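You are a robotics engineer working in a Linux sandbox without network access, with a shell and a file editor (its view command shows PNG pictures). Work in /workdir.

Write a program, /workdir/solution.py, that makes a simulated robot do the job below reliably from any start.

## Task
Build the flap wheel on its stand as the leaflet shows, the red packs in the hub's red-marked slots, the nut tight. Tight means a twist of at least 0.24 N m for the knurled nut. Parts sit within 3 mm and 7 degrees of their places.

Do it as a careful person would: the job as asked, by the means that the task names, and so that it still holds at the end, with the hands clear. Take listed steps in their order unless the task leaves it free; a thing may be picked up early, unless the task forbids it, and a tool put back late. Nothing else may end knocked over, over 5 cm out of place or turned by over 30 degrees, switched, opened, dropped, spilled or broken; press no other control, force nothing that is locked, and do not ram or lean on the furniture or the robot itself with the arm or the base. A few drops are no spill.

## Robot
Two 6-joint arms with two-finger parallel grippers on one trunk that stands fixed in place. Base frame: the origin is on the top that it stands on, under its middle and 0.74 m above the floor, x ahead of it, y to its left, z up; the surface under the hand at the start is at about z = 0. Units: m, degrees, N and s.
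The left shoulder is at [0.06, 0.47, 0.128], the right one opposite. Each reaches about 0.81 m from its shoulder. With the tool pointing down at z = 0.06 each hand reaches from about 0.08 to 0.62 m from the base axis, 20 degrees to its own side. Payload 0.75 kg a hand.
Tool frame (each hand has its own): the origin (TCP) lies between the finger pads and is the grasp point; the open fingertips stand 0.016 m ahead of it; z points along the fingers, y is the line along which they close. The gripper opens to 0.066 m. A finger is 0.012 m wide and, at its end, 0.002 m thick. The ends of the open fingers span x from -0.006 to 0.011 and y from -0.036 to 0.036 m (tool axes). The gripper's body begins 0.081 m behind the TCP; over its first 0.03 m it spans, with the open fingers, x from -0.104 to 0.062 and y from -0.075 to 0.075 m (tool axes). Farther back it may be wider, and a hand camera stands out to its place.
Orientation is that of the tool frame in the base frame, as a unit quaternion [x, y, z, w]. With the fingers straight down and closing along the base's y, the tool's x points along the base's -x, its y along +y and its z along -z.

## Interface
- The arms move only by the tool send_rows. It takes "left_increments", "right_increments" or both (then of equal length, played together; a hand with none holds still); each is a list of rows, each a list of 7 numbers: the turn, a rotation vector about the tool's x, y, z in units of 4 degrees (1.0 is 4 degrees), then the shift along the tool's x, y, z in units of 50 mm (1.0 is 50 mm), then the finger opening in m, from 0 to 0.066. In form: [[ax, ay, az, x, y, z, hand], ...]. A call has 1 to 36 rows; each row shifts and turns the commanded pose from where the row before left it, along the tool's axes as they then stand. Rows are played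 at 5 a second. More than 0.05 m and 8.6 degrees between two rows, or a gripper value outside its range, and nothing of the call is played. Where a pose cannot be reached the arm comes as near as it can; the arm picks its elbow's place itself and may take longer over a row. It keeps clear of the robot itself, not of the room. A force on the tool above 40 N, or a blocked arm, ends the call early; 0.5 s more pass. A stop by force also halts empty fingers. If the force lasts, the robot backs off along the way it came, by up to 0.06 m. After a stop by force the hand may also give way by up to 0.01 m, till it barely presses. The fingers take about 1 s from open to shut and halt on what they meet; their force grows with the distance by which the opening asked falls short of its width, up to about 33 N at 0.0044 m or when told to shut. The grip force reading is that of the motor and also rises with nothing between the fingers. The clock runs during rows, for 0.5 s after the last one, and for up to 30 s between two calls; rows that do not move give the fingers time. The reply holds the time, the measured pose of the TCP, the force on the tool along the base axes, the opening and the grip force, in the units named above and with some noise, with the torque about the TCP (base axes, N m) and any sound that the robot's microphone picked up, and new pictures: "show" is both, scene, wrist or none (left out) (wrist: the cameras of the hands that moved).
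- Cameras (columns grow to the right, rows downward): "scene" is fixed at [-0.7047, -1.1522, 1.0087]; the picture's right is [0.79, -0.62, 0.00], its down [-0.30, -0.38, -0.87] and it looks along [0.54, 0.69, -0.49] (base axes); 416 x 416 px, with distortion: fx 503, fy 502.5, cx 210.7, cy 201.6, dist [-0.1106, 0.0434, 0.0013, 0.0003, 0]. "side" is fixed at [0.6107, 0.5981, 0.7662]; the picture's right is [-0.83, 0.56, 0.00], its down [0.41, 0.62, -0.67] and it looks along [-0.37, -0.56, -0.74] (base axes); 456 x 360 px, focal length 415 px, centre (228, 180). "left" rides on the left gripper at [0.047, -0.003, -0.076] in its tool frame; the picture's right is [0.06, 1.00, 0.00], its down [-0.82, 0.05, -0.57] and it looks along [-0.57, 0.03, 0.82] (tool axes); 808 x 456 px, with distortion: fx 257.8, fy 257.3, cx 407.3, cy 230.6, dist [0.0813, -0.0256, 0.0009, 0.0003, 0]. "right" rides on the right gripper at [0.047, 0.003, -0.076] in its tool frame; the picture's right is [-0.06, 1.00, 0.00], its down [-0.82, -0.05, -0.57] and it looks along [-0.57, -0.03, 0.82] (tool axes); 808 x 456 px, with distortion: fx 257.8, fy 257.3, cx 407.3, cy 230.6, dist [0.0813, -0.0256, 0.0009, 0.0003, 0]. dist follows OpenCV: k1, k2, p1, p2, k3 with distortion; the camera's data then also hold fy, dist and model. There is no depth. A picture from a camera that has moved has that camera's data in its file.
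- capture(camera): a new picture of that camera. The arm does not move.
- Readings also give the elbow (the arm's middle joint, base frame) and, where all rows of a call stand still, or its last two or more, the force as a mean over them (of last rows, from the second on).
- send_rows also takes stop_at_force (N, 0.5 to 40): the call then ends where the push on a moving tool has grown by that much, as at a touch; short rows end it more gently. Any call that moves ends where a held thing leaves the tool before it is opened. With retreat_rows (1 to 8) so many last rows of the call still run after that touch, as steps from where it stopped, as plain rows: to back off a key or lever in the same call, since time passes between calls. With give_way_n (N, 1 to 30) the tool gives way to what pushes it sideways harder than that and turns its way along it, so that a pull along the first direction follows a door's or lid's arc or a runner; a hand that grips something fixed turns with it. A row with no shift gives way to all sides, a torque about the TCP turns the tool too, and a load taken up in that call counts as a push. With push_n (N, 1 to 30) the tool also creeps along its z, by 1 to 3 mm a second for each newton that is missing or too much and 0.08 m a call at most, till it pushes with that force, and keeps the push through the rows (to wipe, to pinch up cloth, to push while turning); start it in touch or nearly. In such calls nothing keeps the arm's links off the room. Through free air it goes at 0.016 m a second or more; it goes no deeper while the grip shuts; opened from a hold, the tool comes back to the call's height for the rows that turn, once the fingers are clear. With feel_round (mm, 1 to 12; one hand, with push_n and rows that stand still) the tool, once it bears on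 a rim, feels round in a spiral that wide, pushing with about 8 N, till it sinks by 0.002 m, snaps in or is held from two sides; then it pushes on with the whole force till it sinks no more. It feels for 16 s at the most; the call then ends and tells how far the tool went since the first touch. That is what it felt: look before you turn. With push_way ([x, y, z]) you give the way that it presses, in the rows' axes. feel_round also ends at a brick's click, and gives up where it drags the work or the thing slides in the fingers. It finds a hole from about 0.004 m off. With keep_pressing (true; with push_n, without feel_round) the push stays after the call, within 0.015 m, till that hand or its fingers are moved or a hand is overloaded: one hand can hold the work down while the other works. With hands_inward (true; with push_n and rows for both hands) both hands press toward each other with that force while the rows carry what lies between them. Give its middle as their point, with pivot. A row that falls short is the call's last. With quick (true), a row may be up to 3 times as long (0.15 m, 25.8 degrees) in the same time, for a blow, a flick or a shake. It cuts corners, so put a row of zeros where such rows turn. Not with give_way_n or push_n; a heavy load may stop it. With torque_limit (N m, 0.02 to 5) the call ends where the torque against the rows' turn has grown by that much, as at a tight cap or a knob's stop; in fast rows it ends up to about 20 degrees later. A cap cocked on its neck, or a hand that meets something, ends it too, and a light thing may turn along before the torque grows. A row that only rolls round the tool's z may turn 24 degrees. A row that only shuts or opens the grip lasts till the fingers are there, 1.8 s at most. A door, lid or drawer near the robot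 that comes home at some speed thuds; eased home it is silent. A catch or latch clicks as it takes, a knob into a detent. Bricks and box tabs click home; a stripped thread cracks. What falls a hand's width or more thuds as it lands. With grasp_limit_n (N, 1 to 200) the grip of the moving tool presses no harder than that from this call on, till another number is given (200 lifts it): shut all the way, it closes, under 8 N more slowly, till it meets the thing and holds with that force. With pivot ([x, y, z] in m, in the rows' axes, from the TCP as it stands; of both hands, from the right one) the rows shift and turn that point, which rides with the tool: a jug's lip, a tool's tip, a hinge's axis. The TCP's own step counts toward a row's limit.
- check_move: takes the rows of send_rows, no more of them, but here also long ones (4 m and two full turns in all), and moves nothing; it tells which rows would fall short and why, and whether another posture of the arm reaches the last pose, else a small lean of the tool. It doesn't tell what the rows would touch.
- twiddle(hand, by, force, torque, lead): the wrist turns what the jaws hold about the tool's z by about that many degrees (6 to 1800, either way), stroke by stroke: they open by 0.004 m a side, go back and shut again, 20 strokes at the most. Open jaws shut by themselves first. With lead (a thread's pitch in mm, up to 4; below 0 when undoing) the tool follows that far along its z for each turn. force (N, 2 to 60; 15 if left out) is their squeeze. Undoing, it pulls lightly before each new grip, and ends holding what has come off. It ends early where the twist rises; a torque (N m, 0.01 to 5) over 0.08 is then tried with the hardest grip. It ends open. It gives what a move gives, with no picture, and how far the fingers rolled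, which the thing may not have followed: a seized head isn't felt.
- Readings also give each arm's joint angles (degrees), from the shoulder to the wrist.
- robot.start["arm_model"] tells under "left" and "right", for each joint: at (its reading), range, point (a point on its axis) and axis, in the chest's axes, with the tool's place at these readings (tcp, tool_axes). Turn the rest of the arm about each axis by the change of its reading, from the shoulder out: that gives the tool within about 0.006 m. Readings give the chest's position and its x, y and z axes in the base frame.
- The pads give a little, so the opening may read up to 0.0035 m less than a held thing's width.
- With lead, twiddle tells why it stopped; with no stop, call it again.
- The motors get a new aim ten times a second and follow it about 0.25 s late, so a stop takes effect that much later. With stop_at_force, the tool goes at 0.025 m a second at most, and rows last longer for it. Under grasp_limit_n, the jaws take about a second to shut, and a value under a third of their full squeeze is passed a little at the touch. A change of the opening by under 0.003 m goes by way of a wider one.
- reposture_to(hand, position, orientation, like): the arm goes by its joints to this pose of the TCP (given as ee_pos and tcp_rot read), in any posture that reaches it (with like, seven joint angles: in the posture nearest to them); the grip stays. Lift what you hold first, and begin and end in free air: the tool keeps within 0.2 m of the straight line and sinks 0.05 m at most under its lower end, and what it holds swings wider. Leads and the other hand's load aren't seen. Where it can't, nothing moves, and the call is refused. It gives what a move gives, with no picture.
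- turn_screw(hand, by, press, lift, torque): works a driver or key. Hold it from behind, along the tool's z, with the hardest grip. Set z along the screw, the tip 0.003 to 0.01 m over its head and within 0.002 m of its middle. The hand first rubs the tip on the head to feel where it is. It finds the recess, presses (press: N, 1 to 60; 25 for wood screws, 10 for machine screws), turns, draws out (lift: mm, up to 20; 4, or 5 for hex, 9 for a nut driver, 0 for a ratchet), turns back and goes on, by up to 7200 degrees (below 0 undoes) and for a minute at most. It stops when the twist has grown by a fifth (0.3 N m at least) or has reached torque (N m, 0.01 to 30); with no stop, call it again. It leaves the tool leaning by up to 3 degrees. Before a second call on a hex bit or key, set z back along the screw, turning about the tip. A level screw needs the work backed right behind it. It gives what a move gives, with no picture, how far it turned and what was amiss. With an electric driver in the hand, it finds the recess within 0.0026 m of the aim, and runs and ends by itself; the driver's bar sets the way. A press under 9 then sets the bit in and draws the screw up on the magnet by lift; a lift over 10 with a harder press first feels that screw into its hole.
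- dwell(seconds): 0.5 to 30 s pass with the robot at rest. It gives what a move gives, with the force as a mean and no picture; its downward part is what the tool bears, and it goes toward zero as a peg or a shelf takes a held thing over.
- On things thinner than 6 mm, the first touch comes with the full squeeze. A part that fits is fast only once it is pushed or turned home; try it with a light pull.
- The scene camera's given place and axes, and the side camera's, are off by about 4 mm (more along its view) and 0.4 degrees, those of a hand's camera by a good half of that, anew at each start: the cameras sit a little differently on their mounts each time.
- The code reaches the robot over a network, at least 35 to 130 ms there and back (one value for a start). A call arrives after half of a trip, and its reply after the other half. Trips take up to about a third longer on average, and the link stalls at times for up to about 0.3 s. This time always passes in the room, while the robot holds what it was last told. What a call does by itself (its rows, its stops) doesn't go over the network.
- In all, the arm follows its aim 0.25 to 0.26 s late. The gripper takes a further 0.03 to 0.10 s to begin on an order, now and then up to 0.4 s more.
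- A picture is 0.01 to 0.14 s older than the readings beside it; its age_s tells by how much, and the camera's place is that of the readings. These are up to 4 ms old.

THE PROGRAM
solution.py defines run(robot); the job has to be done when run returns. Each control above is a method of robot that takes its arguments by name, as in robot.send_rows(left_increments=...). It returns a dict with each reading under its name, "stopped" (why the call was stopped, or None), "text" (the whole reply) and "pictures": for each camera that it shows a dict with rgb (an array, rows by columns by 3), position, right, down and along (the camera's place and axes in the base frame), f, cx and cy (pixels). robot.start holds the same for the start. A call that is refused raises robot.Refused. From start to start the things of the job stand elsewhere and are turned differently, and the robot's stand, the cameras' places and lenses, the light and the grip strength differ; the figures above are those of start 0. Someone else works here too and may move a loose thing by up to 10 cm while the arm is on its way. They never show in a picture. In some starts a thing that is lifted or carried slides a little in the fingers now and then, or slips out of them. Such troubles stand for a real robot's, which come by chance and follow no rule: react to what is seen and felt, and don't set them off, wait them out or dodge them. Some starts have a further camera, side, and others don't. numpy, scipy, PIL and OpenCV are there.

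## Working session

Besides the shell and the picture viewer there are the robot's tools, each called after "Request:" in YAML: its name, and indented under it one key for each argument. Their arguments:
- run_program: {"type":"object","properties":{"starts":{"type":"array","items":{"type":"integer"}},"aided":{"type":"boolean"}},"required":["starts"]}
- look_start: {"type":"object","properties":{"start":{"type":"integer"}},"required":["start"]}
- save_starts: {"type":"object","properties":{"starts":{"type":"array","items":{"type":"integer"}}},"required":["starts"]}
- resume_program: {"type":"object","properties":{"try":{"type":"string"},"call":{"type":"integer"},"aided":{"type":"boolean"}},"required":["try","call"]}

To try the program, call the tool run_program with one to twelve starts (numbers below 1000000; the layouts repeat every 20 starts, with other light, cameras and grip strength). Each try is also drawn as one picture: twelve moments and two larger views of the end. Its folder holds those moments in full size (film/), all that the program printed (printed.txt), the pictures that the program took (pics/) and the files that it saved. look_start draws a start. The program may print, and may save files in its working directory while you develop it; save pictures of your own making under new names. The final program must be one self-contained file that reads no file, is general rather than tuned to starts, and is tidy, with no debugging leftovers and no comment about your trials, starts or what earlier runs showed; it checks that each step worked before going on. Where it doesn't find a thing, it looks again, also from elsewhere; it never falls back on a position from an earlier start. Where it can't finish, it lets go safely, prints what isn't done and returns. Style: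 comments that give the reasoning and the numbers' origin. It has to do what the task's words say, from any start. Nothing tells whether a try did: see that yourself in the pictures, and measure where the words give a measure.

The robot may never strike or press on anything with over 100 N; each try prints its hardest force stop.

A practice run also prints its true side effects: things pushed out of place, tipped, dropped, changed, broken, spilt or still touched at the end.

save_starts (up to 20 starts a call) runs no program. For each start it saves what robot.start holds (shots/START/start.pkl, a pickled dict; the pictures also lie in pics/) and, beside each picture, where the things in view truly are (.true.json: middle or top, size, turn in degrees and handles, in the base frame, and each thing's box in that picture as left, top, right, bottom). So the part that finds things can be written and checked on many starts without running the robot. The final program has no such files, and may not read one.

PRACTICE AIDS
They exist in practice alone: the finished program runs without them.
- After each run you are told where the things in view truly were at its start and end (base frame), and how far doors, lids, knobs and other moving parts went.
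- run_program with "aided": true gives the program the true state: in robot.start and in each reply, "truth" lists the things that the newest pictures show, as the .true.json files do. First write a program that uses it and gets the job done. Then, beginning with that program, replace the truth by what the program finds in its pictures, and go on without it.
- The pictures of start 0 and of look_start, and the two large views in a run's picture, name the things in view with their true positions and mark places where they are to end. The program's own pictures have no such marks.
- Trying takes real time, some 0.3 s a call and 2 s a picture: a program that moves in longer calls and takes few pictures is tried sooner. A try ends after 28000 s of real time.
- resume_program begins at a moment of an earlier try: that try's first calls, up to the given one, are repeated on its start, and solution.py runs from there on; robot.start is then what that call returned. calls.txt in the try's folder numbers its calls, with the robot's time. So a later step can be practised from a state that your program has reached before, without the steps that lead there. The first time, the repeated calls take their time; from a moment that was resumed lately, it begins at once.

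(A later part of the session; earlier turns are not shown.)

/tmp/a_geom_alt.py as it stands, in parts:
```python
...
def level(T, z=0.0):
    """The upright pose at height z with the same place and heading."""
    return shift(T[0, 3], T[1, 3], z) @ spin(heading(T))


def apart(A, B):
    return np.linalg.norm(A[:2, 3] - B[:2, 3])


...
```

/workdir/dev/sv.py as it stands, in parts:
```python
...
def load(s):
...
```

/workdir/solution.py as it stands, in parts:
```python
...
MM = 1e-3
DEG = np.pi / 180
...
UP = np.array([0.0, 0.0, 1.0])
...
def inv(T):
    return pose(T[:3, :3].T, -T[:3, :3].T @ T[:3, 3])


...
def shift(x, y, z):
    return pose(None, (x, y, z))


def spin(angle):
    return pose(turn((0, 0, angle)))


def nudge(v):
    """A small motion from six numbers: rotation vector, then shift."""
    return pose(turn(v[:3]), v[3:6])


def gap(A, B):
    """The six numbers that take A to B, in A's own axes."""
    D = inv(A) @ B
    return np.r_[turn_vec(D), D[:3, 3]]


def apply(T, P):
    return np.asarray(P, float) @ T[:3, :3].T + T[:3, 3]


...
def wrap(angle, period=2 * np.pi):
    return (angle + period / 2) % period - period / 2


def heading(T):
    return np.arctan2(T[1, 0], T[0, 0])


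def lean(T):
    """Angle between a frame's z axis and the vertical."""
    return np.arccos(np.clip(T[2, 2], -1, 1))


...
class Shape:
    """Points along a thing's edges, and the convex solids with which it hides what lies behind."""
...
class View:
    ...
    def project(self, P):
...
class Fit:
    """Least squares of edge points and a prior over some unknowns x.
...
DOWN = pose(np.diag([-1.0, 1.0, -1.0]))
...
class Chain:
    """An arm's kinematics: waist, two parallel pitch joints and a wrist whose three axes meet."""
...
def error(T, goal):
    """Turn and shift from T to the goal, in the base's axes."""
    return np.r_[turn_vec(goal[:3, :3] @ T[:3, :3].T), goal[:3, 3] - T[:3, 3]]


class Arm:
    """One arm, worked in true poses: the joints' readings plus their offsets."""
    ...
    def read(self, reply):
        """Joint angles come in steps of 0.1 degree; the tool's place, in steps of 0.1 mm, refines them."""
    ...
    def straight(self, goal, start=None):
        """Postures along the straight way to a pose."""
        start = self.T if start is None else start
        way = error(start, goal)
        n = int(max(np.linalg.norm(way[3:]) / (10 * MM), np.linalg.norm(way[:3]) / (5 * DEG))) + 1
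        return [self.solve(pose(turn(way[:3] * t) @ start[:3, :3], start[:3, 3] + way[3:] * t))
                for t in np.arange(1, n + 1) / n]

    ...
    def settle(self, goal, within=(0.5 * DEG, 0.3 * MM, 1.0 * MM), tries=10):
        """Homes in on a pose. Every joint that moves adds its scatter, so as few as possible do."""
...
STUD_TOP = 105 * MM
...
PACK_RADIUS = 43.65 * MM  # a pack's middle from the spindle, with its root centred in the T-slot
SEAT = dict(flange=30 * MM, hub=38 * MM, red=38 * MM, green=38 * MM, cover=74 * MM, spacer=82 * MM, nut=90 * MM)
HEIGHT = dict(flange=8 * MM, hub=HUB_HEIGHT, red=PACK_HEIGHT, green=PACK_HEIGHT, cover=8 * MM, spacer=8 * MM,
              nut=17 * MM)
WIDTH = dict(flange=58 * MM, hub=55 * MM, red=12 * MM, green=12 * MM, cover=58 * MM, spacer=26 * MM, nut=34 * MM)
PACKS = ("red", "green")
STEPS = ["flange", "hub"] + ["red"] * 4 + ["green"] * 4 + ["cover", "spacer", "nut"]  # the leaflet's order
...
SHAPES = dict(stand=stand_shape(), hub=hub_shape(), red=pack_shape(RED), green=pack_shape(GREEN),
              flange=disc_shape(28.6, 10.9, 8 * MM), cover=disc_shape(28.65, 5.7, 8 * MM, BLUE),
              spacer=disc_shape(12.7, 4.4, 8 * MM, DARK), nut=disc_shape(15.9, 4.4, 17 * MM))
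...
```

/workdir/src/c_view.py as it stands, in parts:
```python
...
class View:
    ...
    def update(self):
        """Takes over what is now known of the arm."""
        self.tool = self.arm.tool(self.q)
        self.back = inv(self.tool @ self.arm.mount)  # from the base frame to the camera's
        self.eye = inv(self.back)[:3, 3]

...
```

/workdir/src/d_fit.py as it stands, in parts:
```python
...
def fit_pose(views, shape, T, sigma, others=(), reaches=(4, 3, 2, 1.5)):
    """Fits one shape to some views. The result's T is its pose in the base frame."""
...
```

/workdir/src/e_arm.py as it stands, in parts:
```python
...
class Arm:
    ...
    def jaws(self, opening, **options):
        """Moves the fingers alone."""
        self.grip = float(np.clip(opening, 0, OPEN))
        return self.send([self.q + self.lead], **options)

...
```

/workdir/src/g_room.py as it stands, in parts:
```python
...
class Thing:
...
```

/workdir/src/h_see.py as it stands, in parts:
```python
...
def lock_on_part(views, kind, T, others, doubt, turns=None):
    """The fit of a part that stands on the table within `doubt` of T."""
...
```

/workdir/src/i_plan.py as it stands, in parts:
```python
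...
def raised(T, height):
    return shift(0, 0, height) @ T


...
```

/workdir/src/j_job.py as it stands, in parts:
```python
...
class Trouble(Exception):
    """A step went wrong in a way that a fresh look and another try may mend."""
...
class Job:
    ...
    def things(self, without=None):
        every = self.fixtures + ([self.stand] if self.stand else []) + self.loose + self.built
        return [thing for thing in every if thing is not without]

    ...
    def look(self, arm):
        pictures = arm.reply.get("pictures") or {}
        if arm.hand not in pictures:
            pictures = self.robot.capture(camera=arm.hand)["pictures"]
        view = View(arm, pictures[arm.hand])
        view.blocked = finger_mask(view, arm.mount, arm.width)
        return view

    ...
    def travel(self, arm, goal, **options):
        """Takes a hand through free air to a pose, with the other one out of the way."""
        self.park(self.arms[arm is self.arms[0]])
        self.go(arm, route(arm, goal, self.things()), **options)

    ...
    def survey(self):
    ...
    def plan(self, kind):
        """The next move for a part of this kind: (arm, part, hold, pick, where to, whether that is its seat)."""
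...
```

```bash
cd /workdir; cat > src/k_do.py <<'EOF'
    # ------------------------------------------------------------ picking and putting down

    def neighbours(self, part):
        return [thing for thing in self.things(part) if apart(thing.T, part.T) < thing.shape.radius + 0.08]

    def measure(self, view, part):
        """A part's pose in a close view, in which the arm's last errors show as a slight lean and lift."""
        near = self.neighbours(part)
        turns = np.arange(-8, 9, 4) if part.kind in PACKS + ("hub",) else [0]
        fit = lock_on_part([view], part.kind, part.T, near, 8 * MM, turns)
        sigma = [0.2 * DEG, 0.2 * DEG, 3 * DEG * (len(turns) > 1), 2 * MM, 2 * MM, 1.2 * MM]
        return fit_pose([view], part.shape, fit.T, sigma, near, (4, 3, 2, 1.5))

    def pick(self, arm, part, hold, way):
        _, T, arm.grip = way
        hold = inv(part.T) @ T @ hold
        self.travel(arm, raised(part.T @ hold, HOVER), look=True)
        fit = self.measure(self.look(arm), part)
        if fit.overall < 0.35:
            raise Trouble(f"the {part.kind} is not where it was")
        part.T = fit.T
        tool = part.T @ hold
        over = raised(tool, max(HEIGHT[part.kind] + 4 * MM - apply(hold, TIP * UP)[2], 0))
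        self.go(arm, arm.straight(over))
        arm.settle(over, (1 * DEG, 1 * MM, 2 * MM), 4)
        self.go(arm, arm.straight(tool))
        arm.settle(tool, (1 * DEG, 1.2 * MM, 0.6 * MM), 4)
        arm.jaws(0)
        if not -5 * MM < arm.width - WIDTH[part.kind] < 2 * MM:
            raise Trouble(f"the jaws closed to {arm.width / MM:.0f} mm on the {part.kind}")
        held = inv(arm.T) @ part.T
        held[1, 3] = 0
        arm.held = Thing(part.kind, held)
        self.loose.remove(part)
        self.go(arm, arm.straight(raised(arm.T, HOVER)))

    def gauge_held(self, view):
        arm, held = view.arm, view.arm.held
        fit = Fit(lambda x: [(view, held.shape, inv(arm.mount) @ nudge(x) @ held.T)], HELD_DOUBT, (10, 6, 4, 2.5, 1.5))
        held.T = nudge(fit.x) @ held.T
        return fit

    def let_go(self, arm, rise):
        T = arm.T @ arm.held.T
        arm.jaws(arm.width + LOOSEN + 2 * MM)
        part, arm.held = Thing(arm.held.kind, T), None
        self.go(arm, arm.straight(raised(arm.T, rise)), look=True)
        return part

    def put_down(self, arm, T):
        self.travel(arm, raised(T @ inv(arm.held.T), HOVER), look=True)
        self.gauge_held(self.look(arm))
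        tool = T @ inv(arm.held.T)
        self.go(arm, arm.straight(raised(tool, 4 * MM)))
        arm.settle(raised(tool, 3 * MM), (1 * DEG, 3 * MM, 1.5 * MM), 3)
        self.go(arm, arm.straight(raised(arm.T, tool[2, 3] - arm.T[2, 3] - 1 * MM)), pace=5 * MM)
        part = self.let_go(arm, HOVER)
        part.T = level(part.T)
        self.loose.append(part)

    # ------------------------------------------------------------ fitting

    def gauge(self, view):
        """Fits the stand, the hub on it and the held part to one picture.

        Returns the fit, and the small motion from the map's frame to that in which this arm works here.
        """
        arm, held = view.arm, view.arm.held
        pivot = raised(self.stand.T, SEAT["cover"])
        hub = [thing for thing in self.built if thing.kind == "hub"]
        rest = [thing for thing in self.built + self.loose
                if thing not in hub and apart(thing.T, pivot) < 0.16]

        def local(x):
            return pivot @ nudge(x[:6]) @ inv(pivot)

        def play(x):
            return nudge([0, 0, x[12], x[13], x[14], 0])

        def scene(x):
            back = view.back @ local(x)
            return [(view, self.stand.shape, back @ self.stand.T)] \
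                + [(view, h.shape, back @ h.T @ play(x)) for h in hub] \
                + ([(view, held.shape, inv(arm.mount) @ nudge(x[6:12]) @ held.T)] if held else [])

        sigma = np.r_[[0.25 * DEG] * 3, [1.5 * MM] * 3, HELD_DOUBT, 2 * DEG, 0.3 * MM, 0.3 * MM]
        fit = Fit(scene, sigma, (8, 5, 3, 2, 1.5), hidden=lambda x: [(view, t.shape, view.back @ local(x) @ t.T) for t in rest])
        if held:
            held.T = nudge(fit.x[6:12]) @ held.T
        fit.local = local(fit.x)
        fit.hub = fit.local @ hub[0].T @ play(fit.x) if hub else None
        return fit

    def fit_on(self, arm, seat):
        kind = arm.held.kind
        hub = next((thing for thing in self.built if thing.kind == "hub"), None)
        entry = ENTRY.get(kind, STUD_TOP) - SEAT[kind]

        def aim():
            fit = self.gauge(self.look(arm))
            there = fit.hub @ inv(hub.T) @ seat if kind in PACKS else fit.local @ seat
            return there @ inv(arm.held.T)

        self.travel(arm, raised(seat @ inv(arm.held.T), entry + 10 * MM), look=True)
        tool = aim()
        self.go(arm, arm.straight(raised(tool, entry + 3 * MM)))
        arm.settle(raised(tool, entry + 2.5 * MM))
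        tool = aim()
        arm.settle(raised(tool, entry + 2.5 * MM))
        self.go(arm, arm.straight(raised(tool, entry - 3 * MM)), pace=4 * MM, look=True)
        tool = aim()
        if arm.T[2, 3] - tool[2, 3] > entry - 1.2 * MM:
            raise Trouble("blocked")
        self.go(arm, arm.straight(raised(tool, -0.5 * MM)), pace=6 * MM, look=True)
        tool = aim()
        if kind == "nut":
            return
        part = self.let_go(arm, entry + 10 * MM)
        part.T = seat
        self.built.append(part)
        fit = self.gauge(self.look(arm))
        if kind == "hub":
            part.T = inv(fit.local) @ fit.hub

    def step(self, kind):
        while True:
            arm, part, hold, way, T, final = self.plan(kind)
            self.pick(arm, part, hold, way)
            if final:
                return self.fit_on(arm, T)
            self.put_down(arm, T)


HELD_DOUBT = np.array([1 * DEG, 3 * DEG, 3 * DEG, 2 * MM, 0.7 * MM, 2 * MM])


EOF
cat > dev/harness.py <<'EOF'

# ======== dev harness
import pickle, sys, time, traceback, os
np.set_printoptions(formatter={'float':lambda x:'%.2f'%x}, linewidth=200)
U6=np.array([DEG]*3+[MM]*3)
class Spy:
    def __init__(s,robot,n=0): s.robot=robot; s.n=n; s.start=robot.start; s.Refused=robot.Refused; s.log=open('calls.log','w')
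    def __getattr__(s,name):
        f=getattr(s.robot,name)
        def g(**k):
            r=f(**k); s.n+=1; s.last=r
            rows=k.get('left_increments') or k.get('right_increments'); h='left' if 'left_increments' in k or k.get('hand')=='left' else 'right'
            extra=[l for l in r.get('text','').split('\n') if not l.startswith(('left_','right_','chest','time_s','left j','right j'))]
            print(s.n,name,h,len(rows) if rows else '',{a:b for a,b in k.items() if 'incr' not in a},r.get(h+'_ee_pos'),r.get(h+'_gripper_width'),r.get(h+'_grasp_force'),r.get(h+'_force'),r.get('stopped'),extra,file=s.log,flush=True)
            return r
        return g
SPY=[None]
def note(*a): print('[%d]'%SPY[0].n,*a,file=NOTE,flush=True)
NOTE=open('notes.txt','w')
def overlay(view,fit,name):
    sc=2; im=cv2.resize(view.rgb[:330,150:660,::-1],None,fx=sc,fy=sc,interpolation=cv2.INTER_CUBIC)
    for e,T,s in zip(fit.edges,fit.poses,fit.support):
        if e.view is view:
            for p,k in zip(view.project(apply(T,e.P)),s):
                cv2.circle(im,tuple(int(v) for v in ((p-(150,0)+.5)*sc-.5)*16),14,(0,255,0) if k>.4 else (255,0,255),-1,cv2.LINE_AA,4)
    os.makedirs('ov',exist_ok=True); cv2.imwrite('ov/%04d_%s.jpg'%(SPY[0].n,name),im,[1,88])
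def wrapm(cls,name,after=None,before=None):
    f=getattr(cls,name)
    def g(self,*a,**k):
        b=before(self,*a,**k) if before else None
        r=f(self,*a,**k)
        if after: after(self,r,b,*a,**k)
        return r
    setattr(cls,name,g)
def a_measure(J,fit,b,view,part): overlay(view,fit,'measure_'+part.kind); note('measure',part.kind,'q%.2f'%fit.overall,gap(part.T,fit.T)/U6)
def a_gauge(J,fit,b,view,*a,**k):
    overlay(view,fit,'gauge'); note('gauge q',np.array(fit.quality),[len(e) for e in fit.edges],'local',fit.x[:6]/U6,'held',fit.x[6:12]/U6,'hub',fit.x[12:15]/U6[2:5])
    h=view.arm.held
    if h:
        P=inv(fit.hub if h.kind in PACKS else fit.local@J.stand.T)@view.tool@h.T
        if h.kind in PACKS: P=shift(-PACK_RADIUS,0,0)@spin(-np.round(heading(P)/(np.pi/4))*np.pi/4)@P; P=P@shift(-25*MM,0,0); P[0,3]+=25*MM; P[2,3]+=38*MM
        note('   part at',P[:3,3]/MM,'tilt',P[:2,2]/DEG,'yaw %.1f'%(wrap(heading(P),np.pi/2)/DEG),'w %.1f'%(view.arm.width/MM))
def a_held(J,fit,b,view): overlay(view,fit,'held'); note('held q%.2f'%fit.overall,fit.x/U6)
wrapm(Job,'measure',a_measure); wrapm(Job,'gauge',a_gauge); wrapm(Job,'gauge_held',a_held)
wrapm(Job,'pick',None,lambda J,arm,part,hold,way:note('PICK',arm.hand,part.kind,part.T[:2,3]*100,'pitch %.0f'%(lean(hold@DOWN)/DEG)))
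wrapm(Arm,'jaws',lambda A,r,b,o,**k:note('jaws %.1f -> %.1f'%(o/MM,A.width/MM),A.reply[A.hand+'_grasp_force']))
wrapm(Arm,'settle',lambda A,r,b,goal,*a,**k:note('settle',r,error(A.T,goal)/U6))
def save(J,name):
    rs=[J.robot]; J.robot=None
    for a in J.arms: a.robot=None; a.reply={k:v for k,v in a.reply.items() if k!='pictures'}
    def plain(t): return (t.kind,t.T,None if t.kind in SHAPES else t.shape.__dict__)
    st=dict(n=SPY[0].n,job={k:(v if k not in('stand','loose','built','fixtures','arms') else None) for k,v in J.__dict__.items()},stand=plain(J.stand),loose=[plain(t) for t in J.loose],built=[plain(t) for t in J.built],fixtures=[plain(t) for t in J.fixtures],
        arms=[dict({k:v for k,v in a.__dict__.items() if k not in('chain','held')},chain=a.chain.__dict__,held=a.held and plain(a.held)) for a in J.arms])
    pickle.dump(st,open('state_%s_%04d.pkl'%(name,SPY[0].n),'wb'))
    J.robot=rs[0]
    for a in J.arms: a.robot=rs[0]
def restore(robot,f):
    st=pickle.load(open(f,'rb')); J=Job.__new__(Job); J.__dict__.update(st['job']); J.robot=robot
    def thing(p):
        if p is None: return None
        sh=None
        if p[2]: sh=Shape(1); sh.__dict__.update(p[2])
        return Thing(p[0],p[1],sh)
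    J.stand=thing(st['stand'])
    for k in ('loose','built','fixtures'): setattr(J,k,[thing(p) for p in st[k]])
    J.arms=[]
    for d in st['arms']:
        a=Arm.__new__(Arm); a.__dict__.update(d); a.robot=robot; c=Chain.__new__(Chain); c.__dict__.update(d['chain']); a.chain=c; a.held=thing(d['held']); J.arms.append(a)
    if robot is not None: robot.n=st['n']
    return J
EOF
cat > dev/run1.py <<'EOF'
def run(robot):
    SPY[0]=robot=Spy(robot); t=time.time()
    J=Job(robot); J.survey(); note('survey',len(J.loose),time.time()-t); save(J,'survey')
    try:
        for kind in STEPS[:4]:
            J.step(kind); save(J,kind)
    except Exception: traceback.print_exc()
    print('time',time.time()-t)
EOF
cat src/*.py dev/harness.py dev/run1.py > solution.py; python3 -c "import ast;ast.parse(open('solution.py').read())"
```

```text
(no output)
```

Request:
run_program:
  starts: [3]

```text
start 3: the program ran to its end; ended at 228 s after 128 calls; force stops 0; side effects: none; picture: runs/010_start3/film.png
truly, at the start (base frame, m): steel flange middle [0.328, 0.201, 0.004], turned -86.0 degrees; slotted hub middle [0.241, 0.114, 0.018], turned -117.0 degrees; red flap pack middle [0.09, 0.054, 0.018], turned 17.0 degrees; green flap pack middle [0.099, -0.209, 0.018], turned -174.0 degrees; red flap pack middle [0.156, -0.029, 0.018], turned -49.0 degrees; green flap pack middle [0.347, -0.301, 0.018], turned 91.0 degrees; red flap pack middle [0.375, -0.024, 0.018], turned 27.0 degrees; green flap pack middle [0.313, -0.149, 0.018], turned -80.0 degrees; red flap pack middle [0.309, 0.396, 0.018], turned 100.0 degrees; green flap pack middle [0.322, -0.423, 0.018], turned 145.0 degrees; blue cover plate middle [0.441, 0.243, 0.004],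 turned 128.0 degrees; black spacer middle [0.401, 0.051, 0.004], turned 89.0 degrees; knurled nut middle [0.073, -0.154, 0.009], turned 128.0 degrees; wire brush middle [0.61, 0.47, 0.02], turned -82.0 degrees; parts bin middle [0.58, -0.57, 0.063], turned -90.0 degrees; leaflet middle [0.579, -0.11, 0.133], turned -82.0 degrees
truly, at the end (base frame, m): steel flange middle [0.295, -0.01, 0.034], turned -146.0 degrees; slotted hub middle [0.295, -0.01, 0.056], turned 89.0 degrees; red flap pack middle [0.295, 0.034, 0.055], turned 88.0 degrees; green flap pack middle [0.099, -0.209, 0.018], turned -174.0 degrees; red flap pack middle [0.156, -0.029, 0.018], turned -49.0 degrees; green flap pack middle [0.347, -0.301, 0.018], turned 91.0 degrees; red flap pack middle [0.375, -0.024, 0.018], turned 27.0 degrees; green flap pack middle [0.313, -0.149, 0.018], turned -80.0 degrees; red flap pack middle [0.251, -0.009, 0.055], turned 179.0 degrees; green flap pack middle [0.322, -0.423, 0.018], turned 145.0 degrees; blue cover plate middle [0.441, 0.243, 0.004], turned 128.0 degrees; black spacer middle [0.401, 0.051, 0.004], turned 89.0 degrees; knurled nut middle [0.073, -0.154, 0.009], turned 128.0 degrees; leaflet middle [0.579, -0.11, 0.133], turned -82.0 degrees; parts bin middle [0.58, -0.57, 0.063], turned -90.0 degrees
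time 336.7323668003082
```

```bash
cd /workdir; cat runs/010_start3/notes.txt
```

```text
[18] survey 13 77.10672211647034
[18] PICK left flange [33.52 20.02] pitch 0
[19] measure flange q0.64 [0.01 -0.01 0.00 0.32 0.24 0.41]
[20] settle 0 [-0.48 -0.20 0.36 0.58 0.12 1.68]
[25] settle 4 [-0.34 -0.17 0.13 0.25 -1.15 1.47]
[26] jaws 0.0 -> 56.0 27.6
[28] gauge q [0.74 0.63] [122, 134] local [-0.02 -0.04 0.11 0.44 0.55 -0.28] held [-0.14 1.81 0.14 -0.25 0.02 -1.38] hub [0.00 0.00 0.00]
[28]    part at [2.18 0.47 116.15] tilt [-0.93 -2.08] yaw 30.2 w 56.0
[37] settle 8 [0.12 -0.22 0.25 0.21 0.11 -0.71]
[38] gauge q [0.66 0.70] [132, 133] local [-0.02 -0.05 0.14 0.41 0.37 -0.15] held [-0.33 -2.33 -0.16 -0.21 0.03 1.55] hub [0.00 0.00 0.00]
[38]    part at [-0.31 -0.87 106.46] tilt [0.54 2.45] yaw 29.9 w 56.0
[48] settle 10 [-0.51 0.32 -0.05 -0.63 -1.36 3.51]
[49] gauge q [0.76 0.64] [106, 133] local [-0.01 -0.05 0.15 0.62 0.39 -0.02] held [-0.17 -0.22 -0.40 -0.02 -0.01 0.21] hub [0.00 0.00 0.00]
[49]    part at [1.59 1.46 100.06] tilt [-0.31 -0.01] yaw 30.6 w 56.0
[50] gauge q [0.63 0.63] [231, 112] local [0.12 -0.17 0.14 0.17 -0.14 0.07] held [0.21 0.29 0.27 0.21 -0.16 -0.80] hub [0.00 0.00 0.00]
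[50]    part at [0.23 0.89 33.91] tilt [0.03 0.26] yaw 29.8 w 56.0
[51] jaws 64.0 -> 64.3 0.0
[52] gauge q [0.77] [316] local [0.03 -0.12 0.06 0.30 0.73 -0.06] held [0.00 0.00 0.00 0.00 0.00 0.00] hub [0.00 0.00 0.00]
[52] PICK left hub [24.79 11.34] pitch 0
[53] measure hub q0.82 [-0.03 0.06 0.02 0.09 -0.44 0.26]
[54] settle 0 [0.42 0.07 -0.40 -0.21 -0.10 -0.77]
[56] settle 1 [-0.16 -0.10 -0.01 0.08 -0.21 0.28]
[57] jaws 0.0 -> 55.1 27.5
[60] gauge q [0.84 0.83] [107, 431] local [0.02 -0.01 0.01 -0.05 0.35 0.50] held [0.05 0.06 -0.07 -0.17 0.05 5.30] hub [0.00 0.00 0.00]
[60]    part at [-0.33 -2.04 110.19] tilt [0.07 -0.15] yaw 0.3 w 55.1
[66] settle 5 [0.38 0.28 -0.02 0.09 0.12 0.02]
[67] gauge q [0.84 0.83] [107, 431] local [-0.00 -0.02 0.04 0.12 0.14 0.42] held [0.02 0.04 0.01 0.01 -0.00 -0.00] hub [0.00 0.00 0.00]
[67]    part at [-0.05 -0.16 107.58] tilt [-0.31 0.39] yaw -0.0 w 55.1
[67] settle 0 [0.39 0.31 0.02 0.26 -0.08 -0.06]
[68] gauge q [0.82 0.82] [106, 431] local [0.01 -0.01 0.06 -0.05 0.38 0.62] held [0.01 -0.05 -0.01 -0.01 -0.00 0.02] hub [0.00 0.00 0.00]
[68]    part at [-0.46 0.78 99.11] tilt [-0.13 0.07] yaw -0.0 w 55.1
[69] gauge q [0.71 0.83] [129, 391] local [-0.10 0.05 0.05 0.08 0.48 0.34] held [-0.06 -0.03 -0.04 -0.03 0.01 0.04] hub [0.00 0.00 0.00]
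[69]    part at [0.02 -0.05 42.62] tilt [-0.25 0.30] yaw -0.0 w 55.1
[70] jaws 63.1 -> 63.1 0.1
[71] gauge q [0.85 0.87] [240, 429] local [-0.22 -0.08 0.01 -0.13 0.32 0.44] held [0.00 0.00 0.00 0.00 0.00 0.00] hub [0.03 -0.07 -0.12]
[71] PICK left red [31.53 39.48] pitch 8
[72] measure red q0.59 [-0.00 0.01 0.79 -0.31 -1.01 0.64]
[73] settle 0 [0.11 -0.30 -0.12 0.53 -0.34 1.24]
[75] settle 1 [0.07 0.08 0.04 0.08 0.37 -0.04]
[76] jaws 0.0 -> 11.8 28.3
[79] gauge q [0.85 0.82 0.67] [207, 257, 71] local [-0.13 -0.03 0.06 0.07 0.41 0.16] held [-0.01 -2.99 0.71 -0.47 -0.18 -0.57] hub [-0.00 -0.03 0.03]
[79]    part at [-0.10 0.31 77.08] tilt [-2.38 1.17] yaw -0.8 w 11.8
[90] settle 10 [0.05 -0.34 0.02 -0.41 0.41 -0.66]
[91] gauge q [0.84 0.85 0.65] [216, 258, 73] local [-0.10 -0.04 0.12 0.40 0.46 -0.00] held [0.37 -0.11 0.15 -0.01 -0.07 0.13] hub [-0.75 -0.33 0.12]
[91]    part at [0.22 0.88 76.93] tilt [-0.46 0.31] yaw 0.6 w 11.8
[94] settle 3 [-0.07 -0.19 0.22 -0.17 0.24 0.04]
[95] gauge q [0.86 0.85 0.69] [210, 241, 72] local [-0.14 -0.05 0.08 0.29 0.30 0.19] held [-0.26 0.12 -0.72 0.04 0.20 -0.22] hub [-1.56 -0.27 -0.13]
[95]    part at [0.38 -0.70 69.31] tilt [-0.01 -0.28] yaw 1.2 w 11.8
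[96] gauge q [0.73 0.87 0.60] [175, 201, 74] local [-0.09 -0.08 0.16 -0.02 0.50 0.39] held [-0.04 -0.08 1.57 0.01 -0.41 -0.14] hub [-1.51 -0.16 -0.07]
[96]    part at [0.41 0.56 41.54] tilt [0.13 0.06] yaw -1.5 w 11.8
[97] jaws 19.8 -> 19.9 0.0
[98] gauge q [0.87 0.87] [222, 293] local [-0.13 -0.02 0.10 -0.17 0.20 0.38] held [0.00 0.00 0.00 0.00 0.00 0.00] hub [-1.48 -0.25 -0.12]
[98] PICK left red [9.76 5.28] pitch 8
[99] measure red q0.52 [-0.00 -0.00 0.35 -0.64 -0.46 0.75]
[104] settle 4 [-0.09 -0.06 -0.08 -0.04 -1.05 1.29]
[107] settle 2 [0.51 -0.07 0.24 0.17 0.40 0.42]
[108] jaws 0.0 -> 11.9 28.3
[110] gauge q [0.78 0.87 0.52] [155, 258, 87] local [-0.15 0.04 -0.03 -0.08 0.28 0.83] held [-0.18 -1.69 0.37 -0.27 0.08 -0.71] hub [-1.41 -0.20 -0.09]
[110]    part at [-0.09 2.12 85.64] tilt [-1.46 -0.58] yaw 1.1 w 11.9
[121] settle 10 [0.96 0.31 0.10 -1.10 1.28 -0.41]
[122] gauge q [0.76 0.84 0.54] [140, 257, 72] local [-0.14 0.13 0.08 0.07 0.48 0.78] held [0.16 -0.80 -0.13 0.00 -0.03 -0.33] hub [-1.44 -0.17 -0.11]
[122]    part at [-1.55 -1.28 77.37] tilt [0.16 0.55] yaw -0.0 w 11.9
[124] settle 2 [-0.19 0.22 -0.18 -0.07 -0.01 -0.71]
[125] gauge q [0.75 0.86 0.53] [132, 235, 81] local [-0.15 0.06 0.06 0.11 0.22 0.86] held [-0.30 -0.51 0.08 -0.10 0.09 -0.06] hub [-1.60 -0.21 -0.06]
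[125]    part at [1.77 -0.40 72.25] tilt [-0.45 -0.19] yaw 0.1 w 11.9
[126] gauge q [0.66 0.88 0.59] [77, 192, 81] local [-0.17 0.04 0.04 0.04 0.40 0.80] held [-0.21 0.75 0.04 0.16 0.02 -0.25] hub [-1.56 -0.20 0.05]
[126]    part at [0.01 0.80 41.15] tilt [0.75 -0.30] yaw -0.2 w 11.9
[127] jaws 19.9 -> 19.7 0.1
[128] gauge q [0.81 0.86] [138, 286] local [-0.22 0.06 0.02 0.31 0.33 0.56] held [0.00 0.00 0.00 0.00 0.00 0.00] hub [-1.48 0.02 -0.07]
```

```bash
cd /workdir && wc -l src/*.py dev/*.py && cat src/a_geom.py src/b_shape.py src/c_view.py
```

```text
    85 src/a_geom.py
    87 src/b_shape.py
   154 src/c_view.py
    92 src/d_fit.py
   206 src/e_arm.py
   102 src/f_parts.py
    80 src/g_room.py
   227 src/h_see.py
   106 src/i_plan.py
   149 src/j_job.py
   136 src/k_do.py
    18 dev/an1.py
    24 dev/an2.py
     5 dev/an3.py
    13 dev/an4.py
     7 dev/an5.py
    45 dev/base.py
    13 dev/bund.py
    49 dev/bund2.py
    55 dev/fing.py
     9 dev/fing2.py
    70 dev/harness.py
    25 dev/kin0.py
    23 dev/lib.py
    17 dev/mont.py
     8 dev/plot.py
    21 dev/reg.py
     8 dev/run1.py
    61 dev/shapes0.py
    19 dev/survey_run.py
    20 dev/sv.py
     9 dev/t1.py
    31 dev/t10.py
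    23 dev/t11.py
    20 dev/t12.py
    12 dev/t2.py
     7 dev/t3.py
    40 dev/t4.py
    29 dev/t5.py
    18 dev/t6.py
    16 dev/t7.py
    31 dev/t8.py
     1 dev/t9.py
  2171 total
from functools import cached_property

import cv2
import numpy as np
from scipy.optimize import least_squares
from scipy.spatial.transform import Rotation

MM = 1e-3
DEG = np.pi / 180
HANDS = ("left", "right")
UP = np.array([0.0, 0.0, 1.0])


# ---------------------------------------------------------------- poses (4 x 4 matrices)

def pose(rot=None, pos=(0, 0, 0)):
    T = np.eye(4)
    if rot is not None:
        T[:3, :3] = rot
    T[:3, 3] = pos
    return T


def inv(T):
    return pose(T[:3, :3].T, -T[:3, :3].T @ T[:3, 3])


def turn(vec):
    return cv2.Rodrigues(np.array(vec, float))[0]


def turn_vec(R):
    return Rotation.from_matrix(R[:3, :3]).as_rotvec()


def shift(x, y, z):
    return pose(None, (x, y, z))


def spin(angle):
    return pose(turn((0, 0, angle)))


def nudge(v):
    """A small motion from six numbers: rotation vector, then shift."""
    return pose(turn(v[:3]), v[3:6])


def gap(A, B):
    """The six numbers that take A to B, in A's own axes."""
    D = inv(A) @ B
    return np.r_[turn_vec(D), D[:3, 3]]


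def apply(T, P):
    return np.asarray(P, float) @ T[:3, :3].T + T[:3, 3]


def unit(v):
    v = np.asarray(v, float)
    return v / np.maximum(np.linalg.norm(v, axis=-1, keepdims=True), 1e-12)


def wrap(angle, period=2 * np.pi):
    return (angle + period / 2) % period - period / 2


def heading(T):
    return np.arctan2(T[1, 0], T[0, 0])


def level(T, z=0.0):
    """The upright pose at height z with the same place and heading."""
    return shift(T[0, 3], T[1, 3], z) @ spin(heading(T))


def apart(A, B):
    return np.linalg.norm(A[:2, 3] - B[:2, 3])


def lean(T):
    """Angle between a frame's z axis and the vertical."""
    return np.arccos(np.clip(T[2, 2], -1, 1))


# ---------------------------------------------------------------- edge models

ANY, DARK, LIGHT, RED, BLUE, GREEN, YELLOW, GREY, TABLE = range(9)
# What lies on an edge's inner side, as a direction in RGB in which the colour must step.
CUES = np.array([[0, 0, 0], [-1, -1, -1], [1, 1, 1], [1.4, -1.1, -0.3], [-1.1, -0.3, 1.4], [-1.3, 1.3, 0]]) / 1.8


class Shape:
    """Points along a thing's edges, and the convex solids with which it hides what lies behind."""

    def __init__(self, spacing):
        self.spacing = spacing
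        self.rows = []
        self.solids = []

    def edge(self, a, b, face, other, inward, cue=ANY, smooth=False, tag=0):
        """An edge shows if one of its two faces does; a smooth one only as an outline."""
        a, b = np.asarray(a, float), np.asarray(b, float)
        n = max(1, int(np.linalg.norm(b - a) / self.spacing + 0.37))
        for t in (np.arange(n) + 0.5) / n:
            self.rows.append(np.r_[a + t * (b - a), unit(b - a), face, other, inward, cue, smooth, tag])

    def outline(self, points, z, cue=ANY, closed=True, face=UP, tag=0):
        """A figure on a level face; it runs anticlockwise round the side that the cue describes."""
        points = np.asarray(points, float)
        for a, b in list(zip(points, np.roll(points, -1, 0)))[:None if closed else -1]:
            inward = np.cross(UP, np.r_[unit(b - a), 0])
            self.edge(np.r_[a, z], np.r_[b, z], face, face, inward, cue, tag=tag)

    def solid(self, points, z0, z1):
        points = np.asarray(points, float)
        along = unit(np.roll(points, -1, 0) - points)
        out = np.c_[along[:, 1], -along[:, 0], np.zeros(len(points))]
        self.solids.append((np.vstack([out, UP, -UP]), np.r_[(out[:, :2] * points).sum(1), z1, -z0]))
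        return out

    def prism(self, points, z0, z1, cue=ANY, smooth=False, rims=(True, True), sides=True, skip=(), tag=0):
        """An upright convex prism; the cue holds where an edge is part of its outline."""
        points = np.asarray(points, float)
        out = self.solid(points, z0, z1)
        for i, (a, b) in enumerate(zip(points, np.roll(points, -1, 0))):
            for drawn, z, cap in zip(rims, (z0, z1), (-UP, UP)):
                if drawn and i not in skip:
                    self.edge(np.r_[a, z], np.r_[b, z], cap, out[i], -cap - out[i], cue, tag=tag)
            if sides:
                self.edge(np.r_[a, z0], np.r_[a, z1], out[i - 1], out[i], -out[i - 1] - out[i], cue, smooth, tag)

    def done(self):
        rows = np.array(self.rows)
        self.P, self.along, self.face, self.other, self.inward = (rows[:, i:i + 3] for i in range(0, 15, 3))
        self.cue, self.smooth, self.tag = rows[:, 15].astype(int), rows[:, 16] > 0, rows[:, 17].astype(int)
        self.radius = np.linalg.norm(self.P[:, :2], axis=1).max()
        self.height = self.P[:, 2].max()
        return self

    def distance(self, P):
        """How far the nearest of the points P is from the solids; a little short of the truth at corners."""
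        return min((P @ A.T - b).max(1).min() for A, b in self.solids)

    def hides(self, P, eye, margin):
        """Which of the points P are hidden from the eye by the solids, grown by the margin."""
        hidden = np.zeros(len(P), bool)
        for A, b in self.solids:
            height = P @ A.T - (b + margin)
            rate = (eye - P) @ A.T
            rate[np.abs(rate) < 1e-12] = 1e-12
            t = -height / rate
            enter = np.where(rate < 0, t, 0).max(1)
            leave = np.where(rate > 0, t, 1).min(1)
            hidden |= np.maximum(enter, 0) < np.minimum(leave, 1)
        return hidden


def ring(radius, n=48, centre=(0, 0), phase=0.0):
    """A regular polygon whose sides' middles lie on the circle."""
    a = phase + (np.arange(n) + 0.5) * 2 * np.pi / n
    return np.c_[np.cos(a), np.sin(a)] * radius / np.cos(np.pi / n) + centre


def box(x0, x1, y0, y1):
    return np.array([[x0, y0], [x1, y0], [x1, y1], [x0, y1]], float)


def turned(points, angle):
    return np.asarray(points) @ turn((0, 0, angle))[:2, :2].T


# ---------------------------------------------------------------- pictures

class View:
    """One picture of a hand's camera."""

    def __init__(self, arm, picture):
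        self.arm, self.q, self.opening = arm, arm.q, arm.width
        self.rgb = np.ascontiguousarray(picture["rgb"])
        self.soft = cv2.GaussianBlur(self.rgb.astype(np.float32), (0, 0), 0.6)
        self.f = np.array([picture["f"], picture.get("fy", picture["f"])])
        self.c = np.array([picture["cx"], picture["cy"]])
        self.dist = np.array(picture.get("dist", np.zeros(5)), float)
        self.size = np.array(self.rgb.shape[1::-1])
        self.blocked = np.zeros(self.rgb.shape[:2], bool)
        self.update()

    def update(self):
        """Takes over what is now known of the arm."""
        self.tool = self.arm.tool(self.q)
        self.back = inv(self.tool @ self.arm.mount)  # from the base frame to the camera's
        self.eye = inv(self.back)[:3, 3]

    def pixels(self, P):
        """Where points of the base frame show, and whether they do."""
        P = apply(self.back, P)
        uv = self.project(P)
        return uv, self.free(uv) & (P[..., 2] > 0.02)

    def tint(self):
        """Log ratios red to green and blue to green: they hold in light and shade."""
        red, green, blue = np.log(self.soft + 10).transpose(2, 0, 1)
        return red - green, blue - green

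    @cached_property
    def paint(self):
        """Each pixel's kind of colour. The limits lie halfway from the table's tint to the things'."""
        red, blue = (tint - table for tint, table in zip(self.tint(), self.arm.table_tint))
        return np.select([blue > 0.5, red < -0.3, blue < -0.5, red > 0.3, blue > 0.085],
                         [BLUE, GREEN, YELLOW, RED, GREY], TABLE).astype(np.uint8)

    def shows(self, P, paints):
        """For points of the base frame: whether they show in one of these colours, and whether at all."""
        uv, seen = self.pixels(P)
        px = np.clip(np.rint(uv), 0, self.size - 1).astype(int)
        return np.isin(self.paint[px[..., 1], px[..., 0]], paints) & seen, seen

    def project(self, P):
        z = np.maximum(P[..., 2], 1e-3)
        x, y = P[..., 0] / z, P[..., 1] / z
        k1, k2, p1, p2, k3 = self.dist
        r2 = np.minimum(x * x + y * y, 3.2)  # the lens polynomial folds back beyond the picture's corners
        k = 1 + r2 * (k1 + r2 * (k2 + r2 * k3))
        u = x * k + 2 * p1 * x * y + p2 * (r2 + 2 * x * x)
        v = y * k + p1 * (r2 + 2 * y * y) + 2 * p2 * x * y
        return np.stack([u, v], -1) * self.f + self.c

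    def rays(self, uv):
        uv = np.asarray(uv, float)
        ray = np.concatenate([(uv - self.c) / self.f, np.ones(uv.shape[:-1] + (1,))], -1)
        for _ in range(8):
            ray[..., :2] += 0.9 * (uv - self.project(ray)) / self.f
        return ray

    def free(self, uv, border=3):
        """Which pixels lie in the picture and are not covered by the fingers."""
        inside = ((uv > border) & (uv < self.size - 1 - border)).all(-1)
        px = np.clip(np.rint(uv), 0, self.size - 1).astype(int)
        return inside & ~self.blocked[px[..., 1], px[..., 0]]

    def colours(self, uv, image=None):
        uv = np.asarray(uv, np.float32)
        grid = uv.reshape(len(uv), -1, 2)
        got = cv2.remap(self.soft if image is None else image, grid[..., 0], grid[..., 1], cv2.INTER_CUBIC,
                        borderMode=cv2.BORDER_REPLICATE)
        return got.reshape(uv.shape[:-1] + got.shape[2:])


class Edges:
    """The edge points of a shape that a view can see, with the shape at T in the camera's frame."""

    def __init__(self, view, shape, T, others=(), tags=None):
        eye = inv(T)[:3, 3]
        sight = unit(eye - shape.P)
        a, b = (shape.face * sight).sum(1), (shape.other * sight).sum(1)
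        rim = a * b < 0
        keep = np.where(shape.smooth, rim, np.maximum(a, b) > 0.02)
        keep &= np.abs((shape.along * sight).sum(1)) < 0.995
        if tags is not None:
            keep &= np.isin(shape.tag, tags)
        Pc = apply(T, shape.P)
        keep &= (Pc[:, 2] > 0.02) & view.free(view.project(Pc))
        index = np.flatnonzero(keep)
        index = index[~shape.hides(shape.P[index], eye, -0.15 * MM)]
        for other, To in others:
            back = inv(To)
            index = index[~other.hides(apply(back, Pc[index]), back[:3, 3], 0.4 * MM)]
        self.view, self.index = view, index
        self.P, self.along, self.inward = shape.P[index], shape.along[index], shape.inward[index]
        self.tag = shape.tag[index]
        flat = (shape.face[index] * shape.other[index]).sum(1) > 0.999
        self.cue = np.where(rim[index] | flat, shape.cue[index], ANY)

    def __len__(self):
        return len(self.index)

    def layout(self, T):
        """Pixel places, and the unit normals that point to the edges' inner side."""
        def at(P):
            return self.view.project(apply(T, P))
        uv = at(self.P)
        along = unit(at(self.P + 1e-4 * self.along) - uv)
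        normal = np.c_[-along[:, 1], along[:, 0]]
        side = ((at(self.P + 1e-4 * self.inward) - uv) * normal).sum(1)
        return uv, normal * np.where(side < 0, -1, 1)[:, None]

    def profile(self, T, reach):
        """Edge strength along each normal, every half pixel."""
        uv, normal = self.layout(T)
        along = np.c_[normal[:, 1], -normal[:, 0]]
        steps = np.arange(-2 * reach - 2, 2 * reach + 3) / 2
        grid = uv[:, None, None] + steps[None, :, None, None] * normal[:, None, None] \
            + np.array([-1.0, 0, 1.0])[None, None, :, None] * along[:, None, None]
        colour = self.view.colours(grid).mean(2)
        slope = colour[:, 2:] - colour[:, :-2]
        signed = np.einsum("nsc,nc->ns", slope, CUES[self.cue])
        size = np.where(self.cue[:, None] == ANY, np.linalg.norm(slope, axis=2), np.maximum(signed, 0))
        # Steps count relative to the brightness, so that black on black shows as well as grey on white.
        return uv, normal, steps[1:-1], size, 25 + colour[:, 1:-1].mean(2)

    def match(self, T, reach):
        """Looks along each normal for the likeliest edge; keeps it as a line in the picture."""
        if not len(self):
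            self.normal, self.offset, self.weight = np.zeros((0, 2)), np.zeros(0), np.zeros(0)
            return self
        uv, self.normal, steps, size, brightness = self.profile(T, reach)
        peak = (size[:, 1:-1] >= size[:, :-2]) & (size[:, 1:-1] > size[:, 2:])
        contrast = (size / brightness)[:, 1:-1]
        worth = np.where(peak, contrast / (contrast + 0.12) * np.exp(-0.5 * (steps[1:-1] / (0.75 * reach)) ** 2), 0)
        rows, best = np.arange(len(uv)), worth.argmax(1)
        lo, mid, hi = (size[rows, best + k] for k in range(3))
        found = steps[best + 1] + np.clip(0.25 * (lo - hi) / np.minimum(lo - 2 * mid + hi, -1e-9), -0.25, 0.25)
        strength = np.where(worth[rows, best] > 0, contrast[rows, best], 0)
        self.weight = strength ** 2 / (strength ** 2 + 0.07 ** 2)
        self.offset = (uv * self.normal).sum(1) + found
        return self

    def misses(self, T):
        return (self.view.project(apply(T, self.P)) * self.normal).sum(1) - self.offset

    def support(self, T, tolerance=0.7):
        """For each point, how well an edge of the picture bears it out (0 to 1)."""
        return self.weight * np.exp(-0.5 * (self.misses(T) / tolerance) ** 2)
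```

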